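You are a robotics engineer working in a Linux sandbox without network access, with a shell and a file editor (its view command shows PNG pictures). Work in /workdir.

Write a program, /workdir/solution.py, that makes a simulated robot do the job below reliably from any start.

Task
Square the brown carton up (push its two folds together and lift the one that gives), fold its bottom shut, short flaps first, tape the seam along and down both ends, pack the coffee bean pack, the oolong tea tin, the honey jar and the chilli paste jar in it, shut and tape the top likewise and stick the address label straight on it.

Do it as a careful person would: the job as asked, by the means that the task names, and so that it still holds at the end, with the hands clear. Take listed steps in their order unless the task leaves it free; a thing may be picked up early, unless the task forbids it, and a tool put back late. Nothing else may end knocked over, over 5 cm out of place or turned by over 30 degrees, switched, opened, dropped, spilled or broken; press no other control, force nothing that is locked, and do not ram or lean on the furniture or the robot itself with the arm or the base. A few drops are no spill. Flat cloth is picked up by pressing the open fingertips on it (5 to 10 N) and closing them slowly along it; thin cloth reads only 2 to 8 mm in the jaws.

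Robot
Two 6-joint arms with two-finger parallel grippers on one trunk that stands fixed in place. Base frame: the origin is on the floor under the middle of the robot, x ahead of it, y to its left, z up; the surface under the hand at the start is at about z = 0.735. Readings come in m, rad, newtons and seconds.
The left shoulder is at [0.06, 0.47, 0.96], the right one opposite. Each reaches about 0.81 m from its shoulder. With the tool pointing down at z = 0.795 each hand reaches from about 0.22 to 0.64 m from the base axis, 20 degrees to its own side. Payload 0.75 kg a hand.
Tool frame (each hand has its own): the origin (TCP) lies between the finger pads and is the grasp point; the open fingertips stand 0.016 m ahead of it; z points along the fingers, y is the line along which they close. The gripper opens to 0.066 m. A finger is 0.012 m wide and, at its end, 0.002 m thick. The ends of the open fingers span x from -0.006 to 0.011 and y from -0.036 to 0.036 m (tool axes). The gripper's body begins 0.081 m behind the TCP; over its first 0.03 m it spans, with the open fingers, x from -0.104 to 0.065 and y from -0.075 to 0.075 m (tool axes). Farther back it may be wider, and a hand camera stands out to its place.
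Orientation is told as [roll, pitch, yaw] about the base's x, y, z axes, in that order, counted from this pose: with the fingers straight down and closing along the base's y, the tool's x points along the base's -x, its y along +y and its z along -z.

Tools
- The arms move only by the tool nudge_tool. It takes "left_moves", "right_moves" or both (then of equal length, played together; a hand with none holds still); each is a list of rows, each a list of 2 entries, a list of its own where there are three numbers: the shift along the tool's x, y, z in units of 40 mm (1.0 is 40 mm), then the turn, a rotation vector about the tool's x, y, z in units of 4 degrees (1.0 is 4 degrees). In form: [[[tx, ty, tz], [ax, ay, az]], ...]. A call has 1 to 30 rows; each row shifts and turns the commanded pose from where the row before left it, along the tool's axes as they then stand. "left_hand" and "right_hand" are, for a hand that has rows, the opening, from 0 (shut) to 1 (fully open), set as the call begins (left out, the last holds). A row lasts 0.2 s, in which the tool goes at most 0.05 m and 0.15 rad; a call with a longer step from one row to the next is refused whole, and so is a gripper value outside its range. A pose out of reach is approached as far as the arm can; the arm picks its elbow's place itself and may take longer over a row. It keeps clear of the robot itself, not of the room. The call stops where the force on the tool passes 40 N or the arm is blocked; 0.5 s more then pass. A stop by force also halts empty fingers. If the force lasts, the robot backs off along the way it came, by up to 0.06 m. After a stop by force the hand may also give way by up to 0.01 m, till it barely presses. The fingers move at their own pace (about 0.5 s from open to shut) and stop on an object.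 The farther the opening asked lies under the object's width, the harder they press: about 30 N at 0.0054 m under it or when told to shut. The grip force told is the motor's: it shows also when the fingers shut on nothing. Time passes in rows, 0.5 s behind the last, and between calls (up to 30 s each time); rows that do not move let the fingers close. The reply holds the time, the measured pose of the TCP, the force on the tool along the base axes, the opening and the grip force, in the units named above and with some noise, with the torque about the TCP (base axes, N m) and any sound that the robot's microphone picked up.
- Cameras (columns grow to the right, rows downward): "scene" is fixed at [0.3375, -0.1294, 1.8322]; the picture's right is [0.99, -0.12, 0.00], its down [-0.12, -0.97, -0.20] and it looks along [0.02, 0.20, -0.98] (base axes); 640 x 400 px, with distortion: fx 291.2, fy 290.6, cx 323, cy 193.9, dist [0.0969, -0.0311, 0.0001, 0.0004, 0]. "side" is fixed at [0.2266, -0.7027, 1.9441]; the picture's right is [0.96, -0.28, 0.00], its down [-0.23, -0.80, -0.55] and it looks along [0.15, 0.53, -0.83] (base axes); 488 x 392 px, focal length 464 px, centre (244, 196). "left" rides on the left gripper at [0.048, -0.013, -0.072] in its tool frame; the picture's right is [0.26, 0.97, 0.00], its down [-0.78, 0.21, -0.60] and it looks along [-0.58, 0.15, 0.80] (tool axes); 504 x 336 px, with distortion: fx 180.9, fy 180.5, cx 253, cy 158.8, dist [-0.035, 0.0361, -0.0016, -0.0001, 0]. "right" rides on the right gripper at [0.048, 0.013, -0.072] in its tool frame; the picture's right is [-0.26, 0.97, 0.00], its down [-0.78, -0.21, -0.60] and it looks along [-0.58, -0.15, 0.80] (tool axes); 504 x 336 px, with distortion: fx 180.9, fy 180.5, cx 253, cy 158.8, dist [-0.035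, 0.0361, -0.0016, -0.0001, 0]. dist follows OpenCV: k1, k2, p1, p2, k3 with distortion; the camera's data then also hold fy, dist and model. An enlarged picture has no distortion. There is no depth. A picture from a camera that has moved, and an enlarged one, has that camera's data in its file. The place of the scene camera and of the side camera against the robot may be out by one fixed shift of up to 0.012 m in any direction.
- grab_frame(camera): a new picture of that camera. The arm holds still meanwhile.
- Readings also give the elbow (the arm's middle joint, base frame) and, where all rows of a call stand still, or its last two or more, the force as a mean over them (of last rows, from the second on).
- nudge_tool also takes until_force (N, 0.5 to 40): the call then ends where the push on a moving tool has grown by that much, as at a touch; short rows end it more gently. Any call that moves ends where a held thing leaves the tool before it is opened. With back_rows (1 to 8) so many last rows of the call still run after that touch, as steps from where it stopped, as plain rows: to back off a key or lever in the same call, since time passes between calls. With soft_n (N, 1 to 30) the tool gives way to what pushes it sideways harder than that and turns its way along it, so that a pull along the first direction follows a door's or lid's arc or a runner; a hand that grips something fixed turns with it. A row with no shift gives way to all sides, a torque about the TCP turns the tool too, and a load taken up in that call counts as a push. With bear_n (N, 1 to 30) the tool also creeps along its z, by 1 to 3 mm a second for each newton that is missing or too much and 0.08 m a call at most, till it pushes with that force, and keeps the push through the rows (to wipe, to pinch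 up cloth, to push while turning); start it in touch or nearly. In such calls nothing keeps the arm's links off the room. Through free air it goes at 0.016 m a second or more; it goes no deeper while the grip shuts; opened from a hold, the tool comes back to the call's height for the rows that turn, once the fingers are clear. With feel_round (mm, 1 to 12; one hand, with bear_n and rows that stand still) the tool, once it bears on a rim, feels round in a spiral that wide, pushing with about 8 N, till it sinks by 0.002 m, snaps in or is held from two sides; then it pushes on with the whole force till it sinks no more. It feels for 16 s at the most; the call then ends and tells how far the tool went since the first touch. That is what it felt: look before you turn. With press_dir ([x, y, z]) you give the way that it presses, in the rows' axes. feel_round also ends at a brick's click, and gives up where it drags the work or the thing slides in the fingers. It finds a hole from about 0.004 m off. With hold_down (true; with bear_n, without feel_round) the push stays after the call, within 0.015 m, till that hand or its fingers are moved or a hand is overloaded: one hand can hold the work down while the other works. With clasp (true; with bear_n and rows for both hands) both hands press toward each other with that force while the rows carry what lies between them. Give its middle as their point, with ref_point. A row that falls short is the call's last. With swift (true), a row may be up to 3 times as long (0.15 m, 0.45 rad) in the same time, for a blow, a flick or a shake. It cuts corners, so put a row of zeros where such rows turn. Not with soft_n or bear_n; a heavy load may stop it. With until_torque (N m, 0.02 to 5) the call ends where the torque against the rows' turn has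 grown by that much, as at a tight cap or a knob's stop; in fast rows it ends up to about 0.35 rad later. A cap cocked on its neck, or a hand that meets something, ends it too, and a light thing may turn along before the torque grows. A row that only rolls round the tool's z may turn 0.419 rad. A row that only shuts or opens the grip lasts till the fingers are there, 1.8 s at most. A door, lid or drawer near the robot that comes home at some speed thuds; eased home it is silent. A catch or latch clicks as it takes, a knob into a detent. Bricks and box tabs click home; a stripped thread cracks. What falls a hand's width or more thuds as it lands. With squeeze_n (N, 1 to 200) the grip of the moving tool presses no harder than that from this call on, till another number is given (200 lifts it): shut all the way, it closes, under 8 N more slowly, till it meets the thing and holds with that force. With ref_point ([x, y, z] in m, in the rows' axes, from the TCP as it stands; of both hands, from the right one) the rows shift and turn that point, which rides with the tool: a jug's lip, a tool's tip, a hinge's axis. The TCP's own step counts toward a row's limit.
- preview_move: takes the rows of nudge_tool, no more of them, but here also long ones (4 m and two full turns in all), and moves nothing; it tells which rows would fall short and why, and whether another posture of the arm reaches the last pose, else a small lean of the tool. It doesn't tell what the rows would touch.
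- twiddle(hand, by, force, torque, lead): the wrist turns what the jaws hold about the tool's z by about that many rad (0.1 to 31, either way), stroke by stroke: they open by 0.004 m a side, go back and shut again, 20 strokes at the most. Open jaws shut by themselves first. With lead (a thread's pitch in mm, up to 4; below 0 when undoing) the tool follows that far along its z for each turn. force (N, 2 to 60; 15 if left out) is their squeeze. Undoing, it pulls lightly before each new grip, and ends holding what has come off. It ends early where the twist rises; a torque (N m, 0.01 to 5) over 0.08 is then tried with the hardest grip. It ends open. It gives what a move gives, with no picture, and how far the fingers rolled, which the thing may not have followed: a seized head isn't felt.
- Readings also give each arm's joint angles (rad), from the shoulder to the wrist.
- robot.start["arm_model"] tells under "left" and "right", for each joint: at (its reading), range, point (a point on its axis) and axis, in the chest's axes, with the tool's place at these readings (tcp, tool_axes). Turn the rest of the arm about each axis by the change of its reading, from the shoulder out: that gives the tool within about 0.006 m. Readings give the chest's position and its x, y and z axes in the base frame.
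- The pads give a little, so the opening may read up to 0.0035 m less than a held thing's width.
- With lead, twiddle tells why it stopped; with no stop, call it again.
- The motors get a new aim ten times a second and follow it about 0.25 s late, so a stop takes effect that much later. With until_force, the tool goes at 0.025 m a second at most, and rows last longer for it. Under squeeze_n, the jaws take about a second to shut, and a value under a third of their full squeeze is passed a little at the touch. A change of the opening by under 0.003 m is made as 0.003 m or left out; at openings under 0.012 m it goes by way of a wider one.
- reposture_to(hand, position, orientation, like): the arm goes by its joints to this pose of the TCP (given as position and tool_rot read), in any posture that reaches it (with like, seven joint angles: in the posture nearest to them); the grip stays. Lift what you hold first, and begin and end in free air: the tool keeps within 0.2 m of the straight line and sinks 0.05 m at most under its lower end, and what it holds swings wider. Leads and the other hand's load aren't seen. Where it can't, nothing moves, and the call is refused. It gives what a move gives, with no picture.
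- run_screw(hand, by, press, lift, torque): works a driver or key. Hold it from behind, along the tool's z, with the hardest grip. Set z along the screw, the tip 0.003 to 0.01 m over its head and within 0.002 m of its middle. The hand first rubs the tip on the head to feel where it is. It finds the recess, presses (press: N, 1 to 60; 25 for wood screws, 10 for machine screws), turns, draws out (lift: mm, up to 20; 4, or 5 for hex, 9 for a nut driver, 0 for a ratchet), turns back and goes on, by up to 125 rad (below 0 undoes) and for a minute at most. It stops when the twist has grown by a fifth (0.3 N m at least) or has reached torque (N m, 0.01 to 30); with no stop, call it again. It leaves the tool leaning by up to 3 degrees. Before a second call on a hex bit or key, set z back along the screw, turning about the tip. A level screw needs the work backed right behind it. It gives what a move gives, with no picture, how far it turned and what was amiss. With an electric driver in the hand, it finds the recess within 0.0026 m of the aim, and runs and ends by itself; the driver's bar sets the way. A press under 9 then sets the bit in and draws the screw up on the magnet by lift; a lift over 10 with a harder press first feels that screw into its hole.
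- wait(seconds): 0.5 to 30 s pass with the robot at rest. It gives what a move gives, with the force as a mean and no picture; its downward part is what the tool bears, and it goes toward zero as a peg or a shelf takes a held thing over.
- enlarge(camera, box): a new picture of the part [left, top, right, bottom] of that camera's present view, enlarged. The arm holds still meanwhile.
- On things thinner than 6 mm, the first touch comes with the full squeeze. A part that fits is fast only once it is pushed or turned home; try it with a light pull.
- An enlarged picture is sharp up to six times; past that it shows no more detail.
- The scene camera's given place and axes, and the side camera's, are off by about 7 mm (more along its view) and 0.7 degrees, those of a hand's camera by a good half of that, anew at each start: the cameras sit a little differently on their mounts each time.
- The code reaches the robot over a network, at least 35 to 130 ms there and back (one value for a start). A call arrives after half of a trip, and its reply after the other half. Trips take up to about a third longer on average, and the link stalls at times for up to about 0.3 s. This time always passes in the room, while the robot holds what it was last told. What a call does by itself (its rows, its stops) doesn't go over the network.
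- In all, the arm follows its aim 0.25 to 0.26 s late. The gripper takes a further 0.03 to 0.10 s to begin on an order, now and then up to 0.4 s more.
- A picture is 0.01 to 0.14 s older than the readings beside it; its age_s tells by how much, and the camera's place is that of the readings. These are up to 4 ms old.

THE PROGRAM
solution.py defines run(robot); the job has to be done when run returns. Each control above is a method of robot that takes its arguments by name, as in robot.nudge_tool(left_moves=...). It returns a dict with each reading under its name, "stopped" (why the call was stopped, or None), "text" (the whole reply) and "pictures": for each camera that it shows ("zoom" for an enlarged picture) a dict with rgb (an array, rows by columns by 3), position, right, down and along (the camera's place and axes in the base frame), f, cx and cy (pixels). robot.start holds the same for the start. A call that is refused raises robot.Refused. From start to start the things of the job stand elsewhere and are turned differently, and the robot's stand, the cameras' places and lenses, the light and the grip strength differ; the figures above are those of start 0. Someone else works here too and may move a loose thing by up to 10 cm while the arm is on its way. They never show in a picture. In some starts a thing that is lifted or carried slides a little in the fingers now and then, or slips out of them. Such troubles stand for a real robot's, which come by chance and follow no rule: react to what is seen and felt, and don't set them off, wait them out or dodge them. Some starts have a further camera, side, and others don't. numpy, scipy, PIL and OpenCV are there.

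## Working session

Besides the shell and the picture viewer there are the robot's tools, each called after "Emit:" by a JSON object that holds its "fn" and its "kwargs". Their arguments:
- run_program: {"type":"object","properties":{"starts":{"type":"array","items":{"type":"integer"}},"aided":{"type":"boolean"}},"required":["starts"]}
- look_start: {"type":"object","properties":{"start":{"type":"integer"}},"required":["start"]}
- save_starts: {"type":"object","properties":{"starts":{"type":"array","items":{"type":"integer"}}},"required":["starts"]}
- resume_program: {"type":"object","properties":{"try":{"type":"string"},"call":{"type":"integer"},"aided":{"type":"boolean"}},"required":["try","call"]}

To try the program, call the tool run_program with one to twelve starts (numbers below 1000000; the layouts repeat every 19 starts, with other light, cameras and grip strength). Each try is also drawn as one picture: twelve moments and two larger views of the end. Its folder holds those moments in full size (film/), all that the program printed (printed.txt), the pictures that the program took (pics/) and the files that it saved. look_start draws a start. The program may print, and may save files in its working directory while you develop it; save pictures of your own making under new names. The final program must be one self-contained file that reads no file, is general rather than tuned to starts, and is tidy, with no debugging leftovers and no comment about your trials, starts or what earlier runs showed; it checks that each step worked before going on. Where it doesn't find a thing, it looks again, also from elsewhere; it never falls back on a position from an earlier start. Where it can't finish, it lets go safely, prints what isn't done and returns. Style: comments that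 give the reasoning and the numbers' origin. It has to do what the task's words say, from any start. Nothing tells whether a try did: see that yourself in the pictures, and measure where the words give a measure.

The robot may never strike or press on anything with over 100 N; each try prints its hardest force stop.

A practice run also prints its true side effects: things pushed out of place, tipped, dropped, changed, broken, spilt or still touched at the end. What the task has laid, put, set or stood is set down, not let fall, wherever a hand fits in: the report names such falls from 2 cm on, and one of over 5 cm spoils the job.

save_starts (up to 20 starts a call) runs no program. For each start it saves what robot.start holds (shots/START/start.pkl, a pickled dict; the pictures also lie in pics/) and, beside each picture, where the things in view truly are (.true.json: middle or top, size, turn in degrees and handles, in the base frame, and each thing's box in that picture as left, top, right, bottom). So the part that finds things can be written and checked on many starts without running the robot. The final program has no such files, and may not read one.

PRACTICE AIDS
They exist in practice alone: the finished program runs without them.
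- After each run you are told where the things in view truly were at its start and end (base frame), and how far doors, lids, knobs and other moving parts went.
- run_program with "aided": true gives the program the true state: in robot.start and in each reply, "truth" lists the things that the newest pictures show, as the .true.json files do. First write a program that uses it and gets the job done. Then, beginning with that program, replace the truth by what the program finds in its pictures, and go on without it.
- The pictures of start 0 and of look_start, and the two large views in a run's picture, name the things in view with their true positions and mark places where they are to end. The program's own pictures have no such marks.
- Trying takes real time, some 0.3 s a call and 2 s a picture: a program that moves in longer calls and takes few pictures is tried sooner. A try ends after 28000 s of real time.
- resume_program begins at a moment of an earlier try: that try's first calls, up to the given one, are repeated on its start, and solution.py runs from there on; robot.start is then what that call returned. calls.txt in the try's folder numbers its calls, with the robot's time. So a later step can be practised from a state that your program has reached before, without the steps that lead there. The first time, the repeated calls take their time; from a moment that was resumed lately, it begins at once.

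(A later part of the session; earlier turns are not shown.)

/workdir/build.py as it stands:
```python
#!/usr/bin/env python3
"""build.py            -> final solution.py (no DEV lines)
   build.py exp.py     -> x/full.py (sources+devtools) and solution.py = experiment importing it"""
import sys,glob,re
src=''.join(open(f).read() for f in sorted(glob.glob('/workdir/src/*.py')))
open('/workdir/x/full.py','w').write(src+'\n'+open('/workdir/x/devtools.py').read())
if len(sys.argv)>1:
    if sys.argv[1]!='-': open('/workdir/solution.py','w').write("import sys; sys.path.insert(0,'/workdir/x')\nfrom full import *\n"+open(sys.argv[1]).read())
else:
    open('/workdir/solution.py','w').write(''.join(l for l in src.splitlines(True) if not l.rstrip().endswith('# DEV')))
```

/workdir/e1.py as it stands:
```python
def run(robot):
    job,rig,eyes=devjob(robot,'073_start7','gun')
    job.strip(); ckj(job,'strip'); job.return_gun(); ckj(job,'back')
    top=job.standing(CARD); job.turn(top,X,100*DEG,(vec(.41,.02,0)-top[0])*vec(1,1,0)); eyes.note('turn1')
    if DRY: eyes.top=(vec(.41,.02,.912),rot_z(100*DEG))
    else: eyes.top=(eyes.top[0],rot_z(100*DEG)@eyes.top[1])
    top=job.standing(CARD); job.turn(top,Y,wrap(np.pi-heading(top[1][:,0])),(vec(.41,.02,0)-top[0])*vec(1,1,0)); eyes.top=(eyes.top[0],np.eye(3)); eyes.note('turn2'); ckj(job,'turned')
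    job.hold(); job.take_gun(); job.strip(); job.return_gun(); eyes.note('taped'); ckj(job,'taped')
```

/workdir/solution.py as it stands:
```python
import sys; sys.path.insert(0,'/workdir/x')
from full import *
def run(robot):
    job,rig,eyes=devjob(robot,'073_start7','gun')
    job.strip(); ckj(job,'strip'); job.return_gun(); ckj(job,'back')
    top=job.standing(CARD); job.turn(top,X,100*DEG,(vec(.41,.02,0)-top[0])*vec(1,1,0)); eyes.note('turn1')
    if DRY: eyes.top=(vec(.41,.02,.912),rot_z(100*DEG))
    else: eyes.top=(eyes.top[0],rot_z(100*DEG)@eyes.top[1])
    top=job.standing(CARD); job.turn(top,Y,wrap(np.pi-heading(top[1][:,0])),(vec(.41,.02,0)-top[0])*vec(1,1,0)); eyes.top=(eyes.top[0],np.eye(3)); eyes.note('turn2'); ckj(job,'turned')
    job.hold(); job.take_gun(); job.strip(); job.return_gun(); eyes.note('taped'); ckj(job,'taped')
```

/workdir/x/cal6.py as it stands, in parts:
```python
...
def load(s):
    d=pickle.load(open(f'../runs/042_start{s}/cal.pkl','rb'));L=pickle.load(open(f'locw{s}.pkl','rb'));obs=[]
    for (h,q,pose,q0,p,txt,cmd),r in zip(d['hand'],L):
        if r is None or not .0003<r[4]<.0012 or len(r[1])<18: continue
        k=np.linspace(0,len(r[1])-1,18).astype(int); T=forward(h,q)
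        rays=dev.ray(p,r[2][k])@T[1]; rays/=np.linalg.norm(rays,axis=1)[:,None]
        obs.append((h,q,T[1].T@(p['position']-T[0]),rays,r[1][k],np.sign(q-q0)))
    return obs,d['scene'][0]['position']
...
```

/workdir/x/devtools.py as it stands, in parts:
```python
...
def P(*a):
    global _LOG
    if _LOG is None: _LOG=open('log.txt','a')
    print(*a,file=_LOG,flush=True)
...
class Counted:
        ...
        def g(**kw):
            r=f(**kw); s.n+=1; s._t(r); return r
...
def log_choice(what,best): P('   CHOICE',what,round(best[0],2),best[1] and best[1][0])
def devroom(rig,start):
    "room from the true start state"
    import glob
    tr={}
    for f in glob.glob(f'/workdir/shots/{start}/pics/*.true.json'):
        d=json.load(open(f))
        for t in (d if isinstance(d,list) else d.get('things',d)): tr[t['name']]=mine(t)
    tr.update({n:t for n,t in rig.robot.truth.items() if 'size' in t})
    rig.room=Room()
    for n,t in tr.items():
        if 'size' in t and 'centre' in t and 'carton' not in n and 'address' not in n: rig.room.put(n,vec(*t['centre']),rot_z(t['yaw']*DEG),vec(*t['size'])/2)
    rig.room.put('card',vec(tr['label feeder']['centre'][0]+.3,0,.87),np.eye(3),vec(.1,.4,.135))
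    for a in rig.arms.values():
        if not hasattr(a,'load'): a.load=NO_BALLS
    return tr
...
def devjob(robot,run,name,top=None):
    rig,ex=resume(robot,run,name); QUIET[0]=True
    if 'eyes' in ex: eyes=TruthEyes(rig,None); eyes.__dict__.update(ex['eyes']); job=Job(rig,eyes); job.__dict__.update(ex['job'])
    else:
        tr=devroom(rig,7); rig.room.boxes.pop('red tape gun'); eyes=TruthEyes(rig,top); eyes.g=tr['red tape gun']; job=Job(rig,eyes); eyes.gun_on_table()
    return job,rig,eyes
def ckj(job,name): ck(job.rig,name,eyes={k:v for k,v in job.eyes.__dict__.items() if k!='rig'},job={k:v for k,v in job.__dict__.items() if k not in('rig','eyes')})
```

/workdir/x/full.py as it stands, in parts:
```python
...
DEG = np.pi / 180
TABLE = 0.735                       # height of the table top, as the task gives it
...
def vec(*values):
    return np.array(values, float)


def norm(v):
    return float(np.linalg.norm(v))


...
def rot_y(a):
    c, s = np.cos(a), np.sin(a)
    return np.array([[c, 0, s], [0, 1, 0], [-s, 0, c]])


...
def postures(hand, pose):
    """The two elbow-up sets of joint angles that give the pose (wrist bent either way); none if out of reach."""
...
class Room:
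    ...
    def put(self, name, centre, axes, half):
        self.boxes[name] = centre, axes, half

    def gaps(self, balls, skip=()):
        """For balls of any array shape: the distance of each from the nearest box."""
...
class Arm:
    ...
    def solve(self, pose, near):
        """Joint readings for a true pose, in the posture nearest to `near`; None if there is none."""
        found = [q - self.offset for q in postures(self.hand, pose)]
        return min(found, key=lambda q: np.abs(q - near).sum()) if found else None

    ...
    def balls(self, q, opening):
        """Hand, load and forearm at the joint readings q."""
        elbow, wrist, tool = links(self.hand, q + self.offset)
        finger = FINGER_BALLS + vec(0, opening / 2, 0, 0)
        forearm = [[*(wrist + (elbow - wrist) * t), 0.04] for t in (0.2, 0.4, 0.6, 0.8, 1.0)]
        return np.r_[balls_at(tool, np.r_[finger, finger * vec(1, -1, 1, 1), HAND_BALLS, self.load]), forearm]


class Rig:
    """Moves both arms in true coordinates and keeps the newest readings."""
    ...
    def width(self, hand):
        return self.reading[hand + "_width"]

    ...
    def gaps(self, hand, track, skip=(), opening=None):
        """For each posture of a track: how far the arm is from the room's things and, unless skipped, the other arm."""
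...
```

```bash
cd /workdir && cat >> x/devtools.py <<'EOF'
_merit=Rig.merit
def _merit2(s,hand,route,skip=(),opening=None):
    m,tr=_merit(s,hand,route,skip,opening)
    if os.environ.get('WHY') and m<1:
        if tr is None:
            bad=[i for i,p in enumerate(route) if not postures(hand,p)]; P('     why',hand,'no track; unreachable',bad,[round(max(map(slack,postures(hand,p)),default=-9),2) for p in route])
        else:
            B=np.array([s.arms[hand].balls(q,s.width(hand) if opening is None else opening) for q in tr]); g={n:round(float(s.room.gaps(B,[k for k in s.room.boxes if k!=n]).min()),3) for n in s.room.boxes if n not in skip}
            P('     why',hand,round(m,2),'slack',round(min(map(slack,tr)),2),np.round(min(tr,key=slack),2),{n:v for n,v in g.items() if v<.015})
    return m,tr
Rig.merit=_merit2
EOF
./build.py e1.py && WHY=1 ./dry 7 1; grep why /tmp/dry/log.txt | cut -c1-200 | tail -12
```

```text
full.Trouble: there is no room or reach to turn the carton
     why left -0.42 slack 0.39 [0.46 0.81 0.75 0.58 1.36 1.97] {'card': -0.006}
     why left -0.42 slack 0.39 [ 0.46  0.81  0.75  0.58  1.36 -1.17] {'card': -0.006}
     why left -0.42 slack 0.39 [0.46 0.81 0.75 0.58 1.36 1.97] {'card': -0.006}
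     why left -0.42 slack 0.39 [ 0.46  0.81  0.75  0.58  1.36 -1.17] {'card': -0.006}
     why left -0.42 slack 0.42 [0.42 0.8  1.04 0.84 1.12 1.67] {'card': -0.006}
     why left -0.42 slack 0.42 [ 0.42  0.8   1.04  0.84  1.12 -1.47] {'card': -0.006}
     why left -0.42 slack 0.42 [0.42 0.8  1.04 0.84 1.12 1.67] {'card': -0.006}
     why left -0.42 slack 0.42 [ 0.42  0.8   1.04  0.84  1.12 -1.47] {'card': -0.006}
     why left -0.42 slack 0.42 [0.38 0.8  1.13 1.06 1.1  1.48] {'card': -0.006}
     why left -0.42 slack 0.42 [ 0.38  0.8   1.13  1.06  1.1  -1.66] {'card': -0.006}
     why left -0.42 slack 0.42 [0.38 0.8  1.13 1.06 1.1  1.48] {'card': -0.006}
     why left -0.42 slack 0.42 [ 0.38  0.8   1.13  1.06  1.1  -1.66] {'card': -0.006}
```

```bash
cd /workdir && ls shots/*/pics/000_side.png; python3 - <<'EOF'
import cv2,numpy as np
a=cv2.resize(cv2.imread('shots/7/pics/000_scene.png'),None,fx=1.5,fy=1.5); b=cv2.resize(cv2.imread('shots/7/pics/000_side.png'),None,fx=1.5,fy=1.5)
H=max(a.shape[0],b.shape[0]); o=np.zeros((H,a.shape[1]+b.shape[1],3),np.uint8); o[:a.shape[0],:a.shape[1]]=a; o[:b.shape[0],a.shape[1]:]=b; cv2.imwrite('v/m.png',o); print(a.shape,b.shape)
EOF
```

```text
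shots/0/pics/000_side.png
shots/1/pics/000_side.png
shots/10/pics/000_side.png
shots/11/pics/000_side.png
shots/12/pics/000_side.png
shots/13/pics/000_side.png
shots/14/pics/000_side.png
shots/15/pics/000_side.png
shots/16/pics/000_side.png
shots/17/pics/000_side.png
shots/18/pics/000_side.png
shots/2/pics/000_side.png
shots/3/pics/000_side.png
shots/4/pics/000_side.png
shots/5/pics/000_side.png
shots/6/pics/000_side.png
shots/7/pics/000_side.png
shots/8/pics/000_side.png
shots/9/pics/000_side.png
(600, 960, 3) (588, 732, 3)
```

View /workdir/v/m.png

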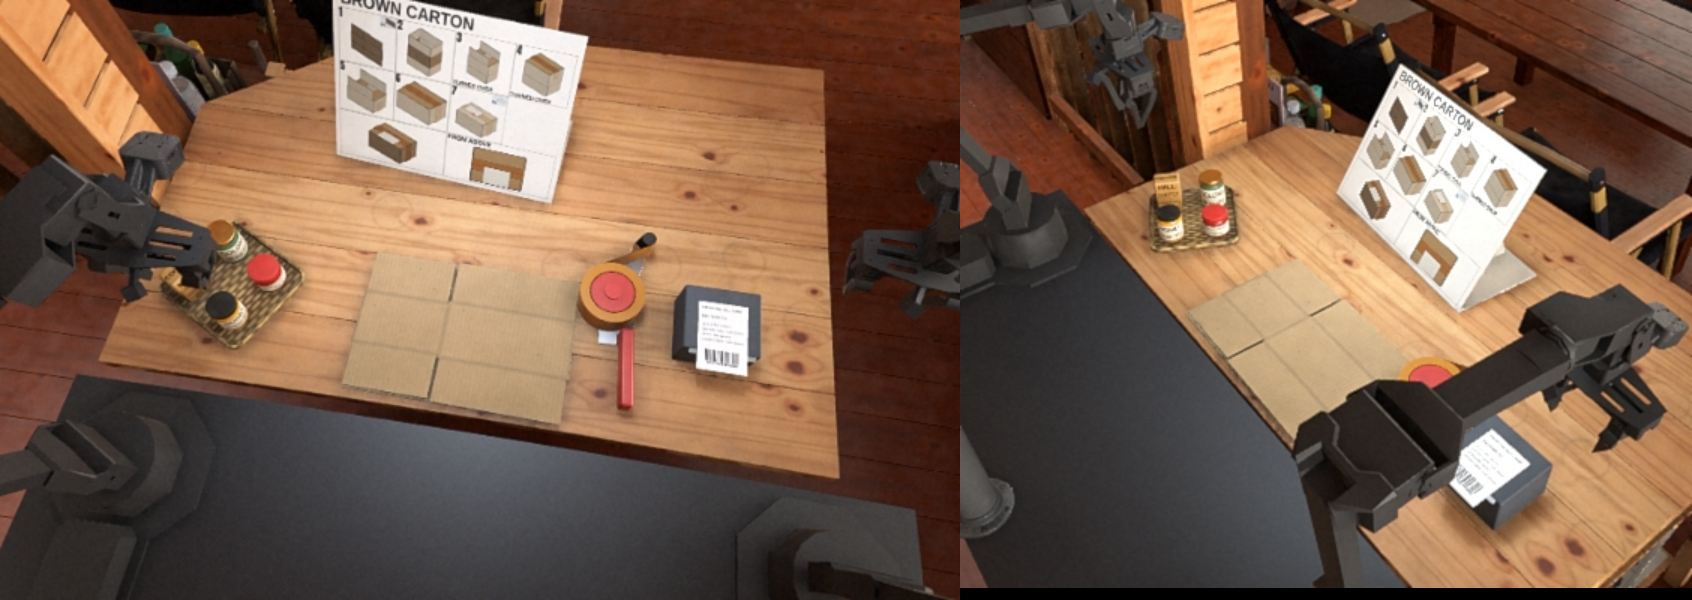

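```bash
cd /workdir && python3 - <<'EOF'
import pickle,numpy as np,cv2
s=pickle.load(open('shots/7/start.pkl','rb'))['pictures']
def ray(c,uv):
    p=s[c]; K=np.array([[p['f'],0,p['cx']],[0,p.get('fy',p['f']),p['cy']],[0,0,1]]); x=cv2.undistortPoints(np.array([[uv]],float)/1.5,K,np.array(p.get('dist',[0]*5),float))[0,0]
    d=x[0]*np.array(p['right'])+x[1]*np.array(p['down'])+np.array(p['along']); return np.array(p['position']),d/np.linalg.norm(d)
for a,b in (((338,155),(377,195)),((552,203),(502,311)),((588,37),(586,170))):
    R=[ray('scene',a),ray('side',b)]; A=sum(np.eye(3)-np.outer(d,d) for o,d in R); B=sum((np.eye(3)-np.outer(d,d))@o for o,d in R); print(np.round(np.linalg.solve(A,B),3))
print({k:v for k,v in s['scene'].items() if k!='rgb'})
EOF
```

```text
[0.684 0.355 0.742]
[ 0.65  -0.06   0.739]
[ 0.79  -0.073  1.005]
{'position': array([ 0.0176, -0.0302,  1.8053]), 'right': array([ 0.1516, -0.9884,  0.    ]), 'down': array([-0.9122, -0.1399, -0.3852]), 'along': array([ 0.3807,  0.0584, -0.9229]), 'f': 438.1, 'cx': 323.0, 'cy': 193.9, 'fy': 437.3, 'dist': array([ 0.0969, -0.0311,  0.0001,  0.0004,  0.    ]), 'model': 'radial', 'age_s': 0.128}
```

```bash
cd /workdir && python3 - <<'EOF'
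s=open('x/devtools.py').read()
s=s.replace("rig.room.put('card',vec(tr['label feeder']['centre'][0]+.3,0,.87),np.eye(3),vec(.1,.4,.135))","devcard(rig,tr['label feeder']['centre'][0])")
s=s.replace("def devroom(rig,start):","def devcard(rig,fx): R=rot_y(27*DEG); rig.room.put('card',vec(fx+.2,.1,TABLE)+R@vec(.05,0,.15),R,vec(.05,.4,.15))\ndef devroom(rig,start):")
s=s.replace("    return job,rig,eyes","    devcard(rig,.43); return job,rig,eyes")
open('x/devtools.py','w').write(s)
EOF
./build.py e1.py && ./dry 7 && grep -E 'CHOICE|FAIL' /tmp/dry/log.txt
```

```text
dry ok, rows 344
   CHOICE tape 1.0 -56
   CHOICE put the gun back 1.0 0
   CHOICE turn the carton 1.0 (55, (1, 1))
   CHOICE turn the carton 1.0 (55, (1, 1))
   CHOICE hold the flaps 1.0 (55, 1)
   CHOICE take the gun 1.0 0
   CHOICE tape 1.0 -56
   CHOICE put the gun back 1.0 0
```

Emit:
{"fn": "resume_program", "kwargs": {"try": "073_start7", "call": 144, "aided": true}}

```text
start 7: the program crashed; ended at 299 s after 85 calls; force stops 1, the hardest at 44 N; side effects: pc carton back bottom is still touched; pc gun is still touched; picture: runs/074_start7/film.png
truly, at the start (base frame, m): brown carton middle [0.361, 0.13, 0.737], turned -91.0 degrees; coffee bean pack middle [0.369, 0.528, 0.779], turned -28.0 degrees; brown carton inside top [0.316, 0.131, 0.813], turned -91.0 degrees; oolong tea tin middle [0.449, 0.486, 0.776], turned -28.0 degrees; honey jar middle [0.327, 0.449, 0.771], turned -28.0 degrees; chilli paste jar middle [0.406, 0.406, 0.765], turned -28.0 degrees; address label middle [0.394, -0.356, 0.81], turned -90.0 degrees; label feeder middle [0.42, -0.356, 0.772], turned -90.0 degrees; red tape gun middle [0.419, -0.195, 0.764], turned 4.0 degrees; flat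 produce tray middle [0.388, 0.467, 0.742], turned -28.0 degrees; brown carton left bottom flap middle [0.276, 0.166, 0.743], turned to 0.0 degrees (shut 90.0, open 0.0); brown carton left wall middle [0.361, 0.165, 0.743], turned to 2.0 degrees (shut 90.0, open 0.0); brown carton front bottom flap middle [0.272, 0.131, 0.737], turned to 0.0 degrees (shut 90.0, open 0.0)
truly, at the end (base frame, m): brown carton middle [0.481, 0.015, 0.861], turned 90.0 degrees; coffee bean pack middle [0.369, 0.528, 0.779], turned -28.0 degrees; brown carton inside top [0.404, 0.015, 0.906], turned 90.0 degrees; oolong tea tin middle [0.449, 0.486, 0.776], turned -28.0 degrees; honey jar middle [0.327, 0.449, 0.771], turned -28.0 degrees; chilli paste jar middle [0.406, 0.406, 0.765], turned -28.0 degrees; address label middle [0.394, -0.356, 0.81], turned -90.0 degrees; brown carton right bottom flap middle [0.405, 0.088, 0.908], turned to 90.0 degrees (shut 90.0, open 0.0); red tape gun middle [0.42, -0.192, 0.896], turned 6.0 degrees; brown carton right wall middle [0.404, 0.126, 0.861], turned to 90.4 degrees (shut 90.0, open 0.0); brown carton front bottom flap middle [0.443, 0.015, 0.912], turned to 90.2 degrees (shut 90.0, open 0.0); brown carton back bottom flap middle [0.365, 0.014, 0.912], turned to 90.3 degrees (shut 90.0, open 0.0); brown carton back wall middle [0.327, 0.014, 0.861], turned to 89.6 degrees (shut 90.0, open 0.0); brown carton left wall middle [0.403, -0.097, 0.861], turned to 90.4 degrees (shut 90.0, open 0.0); brown carton right top flap middle [0.405, 0.126, 0.777], turned to 0.2 degrees (shut 90.0, open 0.0); brown carton left bottom flap middle [0.403, -0.059, 0.908], turned to 90.0 degrees (shut 90.0, open 0.0)
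truly, parts that move: brown carton left bottom flap turns from 90 (shut) to 0 (open) degrees: 0 at the start, 0 to 92.2 on the way, 90 at the end; brown carton left wall turns from 90 (shut) to 0 (open) degrees: 2 at the start, 2 to 90.4 on the way, 90.4 at the end; brown carton front bottom flap turns from 90 (shut) to 0 (open) degrees: 0 at the start, 0 to 90.3 on the way, 90.2 at the end; brown carton right bottom flap turns from 90 (shut) to 0 (open) degrees: 52.1 at the start, 52.1 to 90.2 on the way, 90 at the end; brown carton right wall turns from 90 (shut) to 0 (open) degrees: 87.4 at the start, 87.4 to 90.4 on the way, 90.4 at the end; brown carton back bottom flap turns from 90 (shut) to 0 (open) degrees: 0.4 at the start, 0.1 to 90.3 on the way, 90.3 at the end; brown carton back wall turns from 90 (shut) to 0 (open) degrees: 92.6 at the start, 89.6 to 92.6 on the way, 89.6 at the end; brown carton right top flap turns from 90 (shut) to 0 (open) degrees: 0.2 at the start, 0.2 to 0.2 on the way, 0.2 at the end
Traceback (most recent call last):
  File "solution.py", line 10, in run
    job.hold(); job.take_gun(); job.strip(); job.return_gun(); eyes.note('taped'); ckj(job,'taped')
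                                ~~~~~~~~~^^
  File "/workdir/x/full.py", line 689, in strip
    lean, _ = self.begin((-56, -50), route, "tape", None, ("carton", "table", "left"))
              ~~~~~~~~~~^^^^^^^^^^^^^^^^^^^^^^^^^^^^^^^^^^^^^^^^^^^^^^^^^^^^^^^^^^^^^^
  File "/workdir/x/full.py", line 564, in begin
    option, routes = self.rig.enter(options, routes_of, what, skip, opening)
                     ~~~~~~~~~~~~~~^^^^^^^^^^^^^^^^^^^^^^^^^^^^^^^^^^^^^^^^^
  File "/workdir/x/full.py", line 501, in enter
    option, routes, tracks = self.choose(options, routes_of, what, skip, opening)
                             ~~~~~~~~~~~^^^^^^^^^^^^^^^^^^^^^^^^^^^^^^^^^^^^^^^^^
  File "/workdir/x/full.py", line 450, in choose
    raise Trouble(f"there is no room or reach to {what}")
full.Trouble: there is no room or reach to tape
```

```bash
cd /workdir && C=190 ./L 6 260 | head -60 | sed 's/res \[.*\] tilt/tilt/; s/bbf.*box/box/'
```

```text
/workdir/runs/074_start7
   !! ['stops so far: 1, the hardest at 44 N']
#195 t=255.8 r [ 0.347 -0.014  0.965] e[0 0 0] r[0.1 0.2 0.4] F[-0.3  0.7 -2.1] w0.0 20.1 q[0.89 0.36 1.53 0.47 0.91 2.14]
   !! ['stops so far: 1, the hardest at 44 N']
#196 t=257.3 l [0.546 0.114 0.907] e[  1   1 -12] r[ 0.6  0.8 -0.1] F[ 8.1 -1.4  0.3] w0.0 21.6 q[0.46 0.78 1.02 0.62 1.16 1.84]
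#196 t=257.3 r [ 0.359 -0.014  0.907] e[-1  0  0] r[-0.1 -0.3  0.2] F[-4.7 -4.1  1.8] w0.0 20.6 q[0.87 0.45 1.59 0.55 0.78 2.01]
   !! ['stops so far: 1, the hardest at 44 N']
#197 t=263.9 l [0.339 0.121 0.965] e[3 1 0] r[-0.1  0.1  0.2] F[ 0.3 -0.3 -2.3] w0.0 21.9 q[0.7  0.1  1.89 0.66 0.86 1.91]
#197 t=263.9 r [ 0.481 -0.081  0.965] e[0 0 0] r[-0.1 -0.1 -0. ] F[-0.2  0.6 -2.5] w0.0 20.3 q[0.59 0.55 1.21 0.51 1.16 1.93]
   !! ['stops so far: 1, the hardest at 44 N']
   > turn1: box [0.404 0.018 0.861] 7 tilt 0 [3. 1. 0.] [ 0.  0. -0.] [0.0, 0.0]
   TOP [0.4043 0.0176 0.9124] 97.1
   CHOICE turn the carton 1.0 (55, (1, 1))
#200 t=265.8 l [0.535 0.089 0.966] e[ 2  2 -1] r[0.2 0.2 0.2] F[-5.6  3.3 -2. ] w0.0 22.1 q[0.51 0.74 0.88 0.57 1.28 1.99]
   !! ['stops so far: 1, the hardest at 44 N']
#201 t=267.6 r [ 0.273 -0.053  0.966] e[1 3 1] r[ 0.  -0.   0.1] F[2.1 3.8 0.5] w0.0 20.5 q[0.97 0.13 1.86 0.47 0.78 2.17]
   !! ['stops so far: 1, the hardest at 44 N']
#202 t=268.6 l [0.535 0.089 0.966] e[-1 -1  0] r[-0.2  0.1 -0.2] F[ 6.2 -2.9  0.3] w0.0 21.8 q[0.52 0.73 0.88 0.58 1.28 1.98]
#202 t=268.6 r [ 0.273 -0.053  0.966] e[-2  0 -1] r[ 0.1 -0.2  0.2] F[ 2.8  3.1 -0.2] w0.0 20.2 q[0.97 0.12 1.88 0.48 0.77 2.16]
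   !! ['stops so far: 1, the hardest at 44 N']
#203 t=269.6 r [ 0.273 -0.053  0.966] e[ 0 -1  0] r[-0.1  0.  -0.1] F[-2.2 -2.4 -1.4] w0.0 20.8 q[0.97 0.12 1.88 0.47 0.77 2.17]
   !! ['stops so far: 1, the hardest at 44 N']
#204 t=271.1 l [0.523 0.087 0.908] e[ -3   0 -12] r[0.5 0.9 0.1] F[ 5.9 -2.7 -0.3] w0.0 21.6 q[0.53 0.74 1.1  0.62 1.09 1.88]
#204 t=271.1 r [ 0.285 -0.052  0.908] e[-1 -2 -2] r[-0.3  0.  -0.3] F[-1.3 -2.1  1.2] w0.0 20.4 q[0.95 0.24 1.94 0.61 0.64 1.98]
   !! ['stops so far: 1, the hardest at 44 N']
#205 t=277.7 l [0.365 0.163 0.966] e[0 3 0] r[-0.  -0.3  0.5] F[ 0.4 -0.9 -1.9] w0.0 21.6 q[0.56 0.08 1.92 0.69 0.92 1.78]
#205 t=277.7 r [ 0.455 -0.123  0.966] e[-1  0 -1] r[-0.1  0.3  0.1] F[ 0.6 -0.1 -1.8] w0.0 20.6 q[0.55 0.4  1.47 0.55 1.1  1.82]
   !! ['stops so far: 1, the hardest at 44 N']
   > turn2: box [0.412 0.019 0.861] 90 tilt 0 [-0.  3.  0.] [-1. -0. -1.] [0.0, 0.0]
CK turned 206
   TOP [0.4116 0.0192 0.9122] 0.4
   CHOICE hold the flaps 1.0 (55, 1)
#208 t=279.0 l [0.365 0.163 0.966] e[0 3 1] r[-0.  -0.4  0.2] F[-0.2 -0.5 -2.4] w0.0659 0.1 q[0.56 0.08 1.92 0.69 0.93 1.78]
   !! ['stops so far: 1, the hardest at 44 N']
#209 t=280.0 l [0.365 0.163 1.046] e[-3  3  6] r[-0.5 -0.9  0.2] F[ 0.6  0.9 -1.7] w0.0659 0.0 q[ 0.57 -0.01  1.74  0.59  1.14  1.96]
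   !! ['stops so far: 1, the hardest at 44 N']
#210 t=281.1 l [0.411 0.1   1.004] e[-5  3  9] r[-0.6 -1.  -0. ] F[-2.5  2.1 -1.2] w0.0659 0.1 q[0.64 0.24 1.53 0.59 1.06 2.  ]
   !! ['stops so far: 1, the hardest at 44 N']
#211 t=282.1 l [0.411 0.1   1.004] e[ 0 -1  4] r[-0.3 -0.7  0. ] F[-3.6  2.2 -1.7] w0.0659 0.1 q[0.64 0.27 1.51 0.58 1.06 2.  ]
   !! ['stops so far: 1, the hardest at 44 N']
#212 t=283.1 l [0.411 0.1   1.004] e[0 0 1] r[-0.1  0.1 -0. ] F[-3.8  2.1 -1.3] w0.0659 0.1 q[0.63 0.28 1.51 0.59 1.07 2.  ]
   !! ['stops so far: 1, the hardest at 44 N']
#213 t=286.0 l [0.411 0.1   0.911] e[ 5 -1 17] r[-1.7 -1.   0.7] F[ 0.1  4.5 15.8] w0.0659 0.0 q[0.63 0.36 1.67 0.72 0.85 1.8 ]
   !! ['stops so far: 1, the hardest at 44 N']
   GUNAT [0.4345, -0.1886, 0.764] 6.6 0
   CHOICE take the gun 1.0 0
#215 t=287.1 r [ 0.455 -0.123  0.966] e[ 0 -1  2] r[ 0.1 -0.2  0.1] F[ 1.9  0.1 -1.6] w0.0451 0.0 q[0.55 0.39 1.47 0.55 1.1  1.82]
   !! ['stops so far: 1, the hardest at 44 N']
#216 t=288.2 r [ 0.395 -0.176  1.046] e[0 0 1] r[ 0.2 -0.1  0. ] F[3.1 2.6 0.1] w0.0451 0.0 q[0.51 0.08 1.65 0.52 1.23 1.87]
   !! ['stops so far: 1, the hardest at 44 N']
#217 t=292.3 r [ 0.4   -0.209  0.838] e[-1  0  1] r[ 0.2 -0.1 -0.1] F[0.  0.1 1.7] w0.0451 0.0 q[ 0.67  0.43  1.75 -0.06  1.04 -2.63]
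   !! ['stops so far: 1, the hardest at 44 N']
#218 t=294.1 r [ 0.4   -0.209  0.768] e[-1  1  0] r[-0.2  0.2  0.6] F[ 1.2 -0.2  1.4] w0.0451 0.0 q[ 0.67  0.58  1.77 -0.06  0.87 -2.63]
   !! ['stops so far: 1, the hardest at 44 N']
#219 t=295.9 r [ 0.4   -0.209  0.768] e[-1  1 -1] r[-0.2  0.   0.4] F[1.1 1.2 8.6] w0.0218 27.5 q[ 0.67  0.58  1.77 -0.06  0.86 -2.63]
   !! ['stops so far: 1, the hardest at 44 N']
#220 t=298.6 r [ 0.4   -0.209  0.928] e[-2 -1 -8] r[-0.7  0.8  0.4] F[ 0.6  1.  -6.1] w0.0218 28.1 q[ 0.67  0.32  1.63 -0.06  1.29 -2.63]
   !! ['stops so far: 1, the hardest at 44 N']
   GUN phi 32.2 at [-0.0792 -0.026   0.    ] wobble [-1.1  0.2] tilt 33
   TOP [0.4143 0.0167 0.9122] 0.4
```

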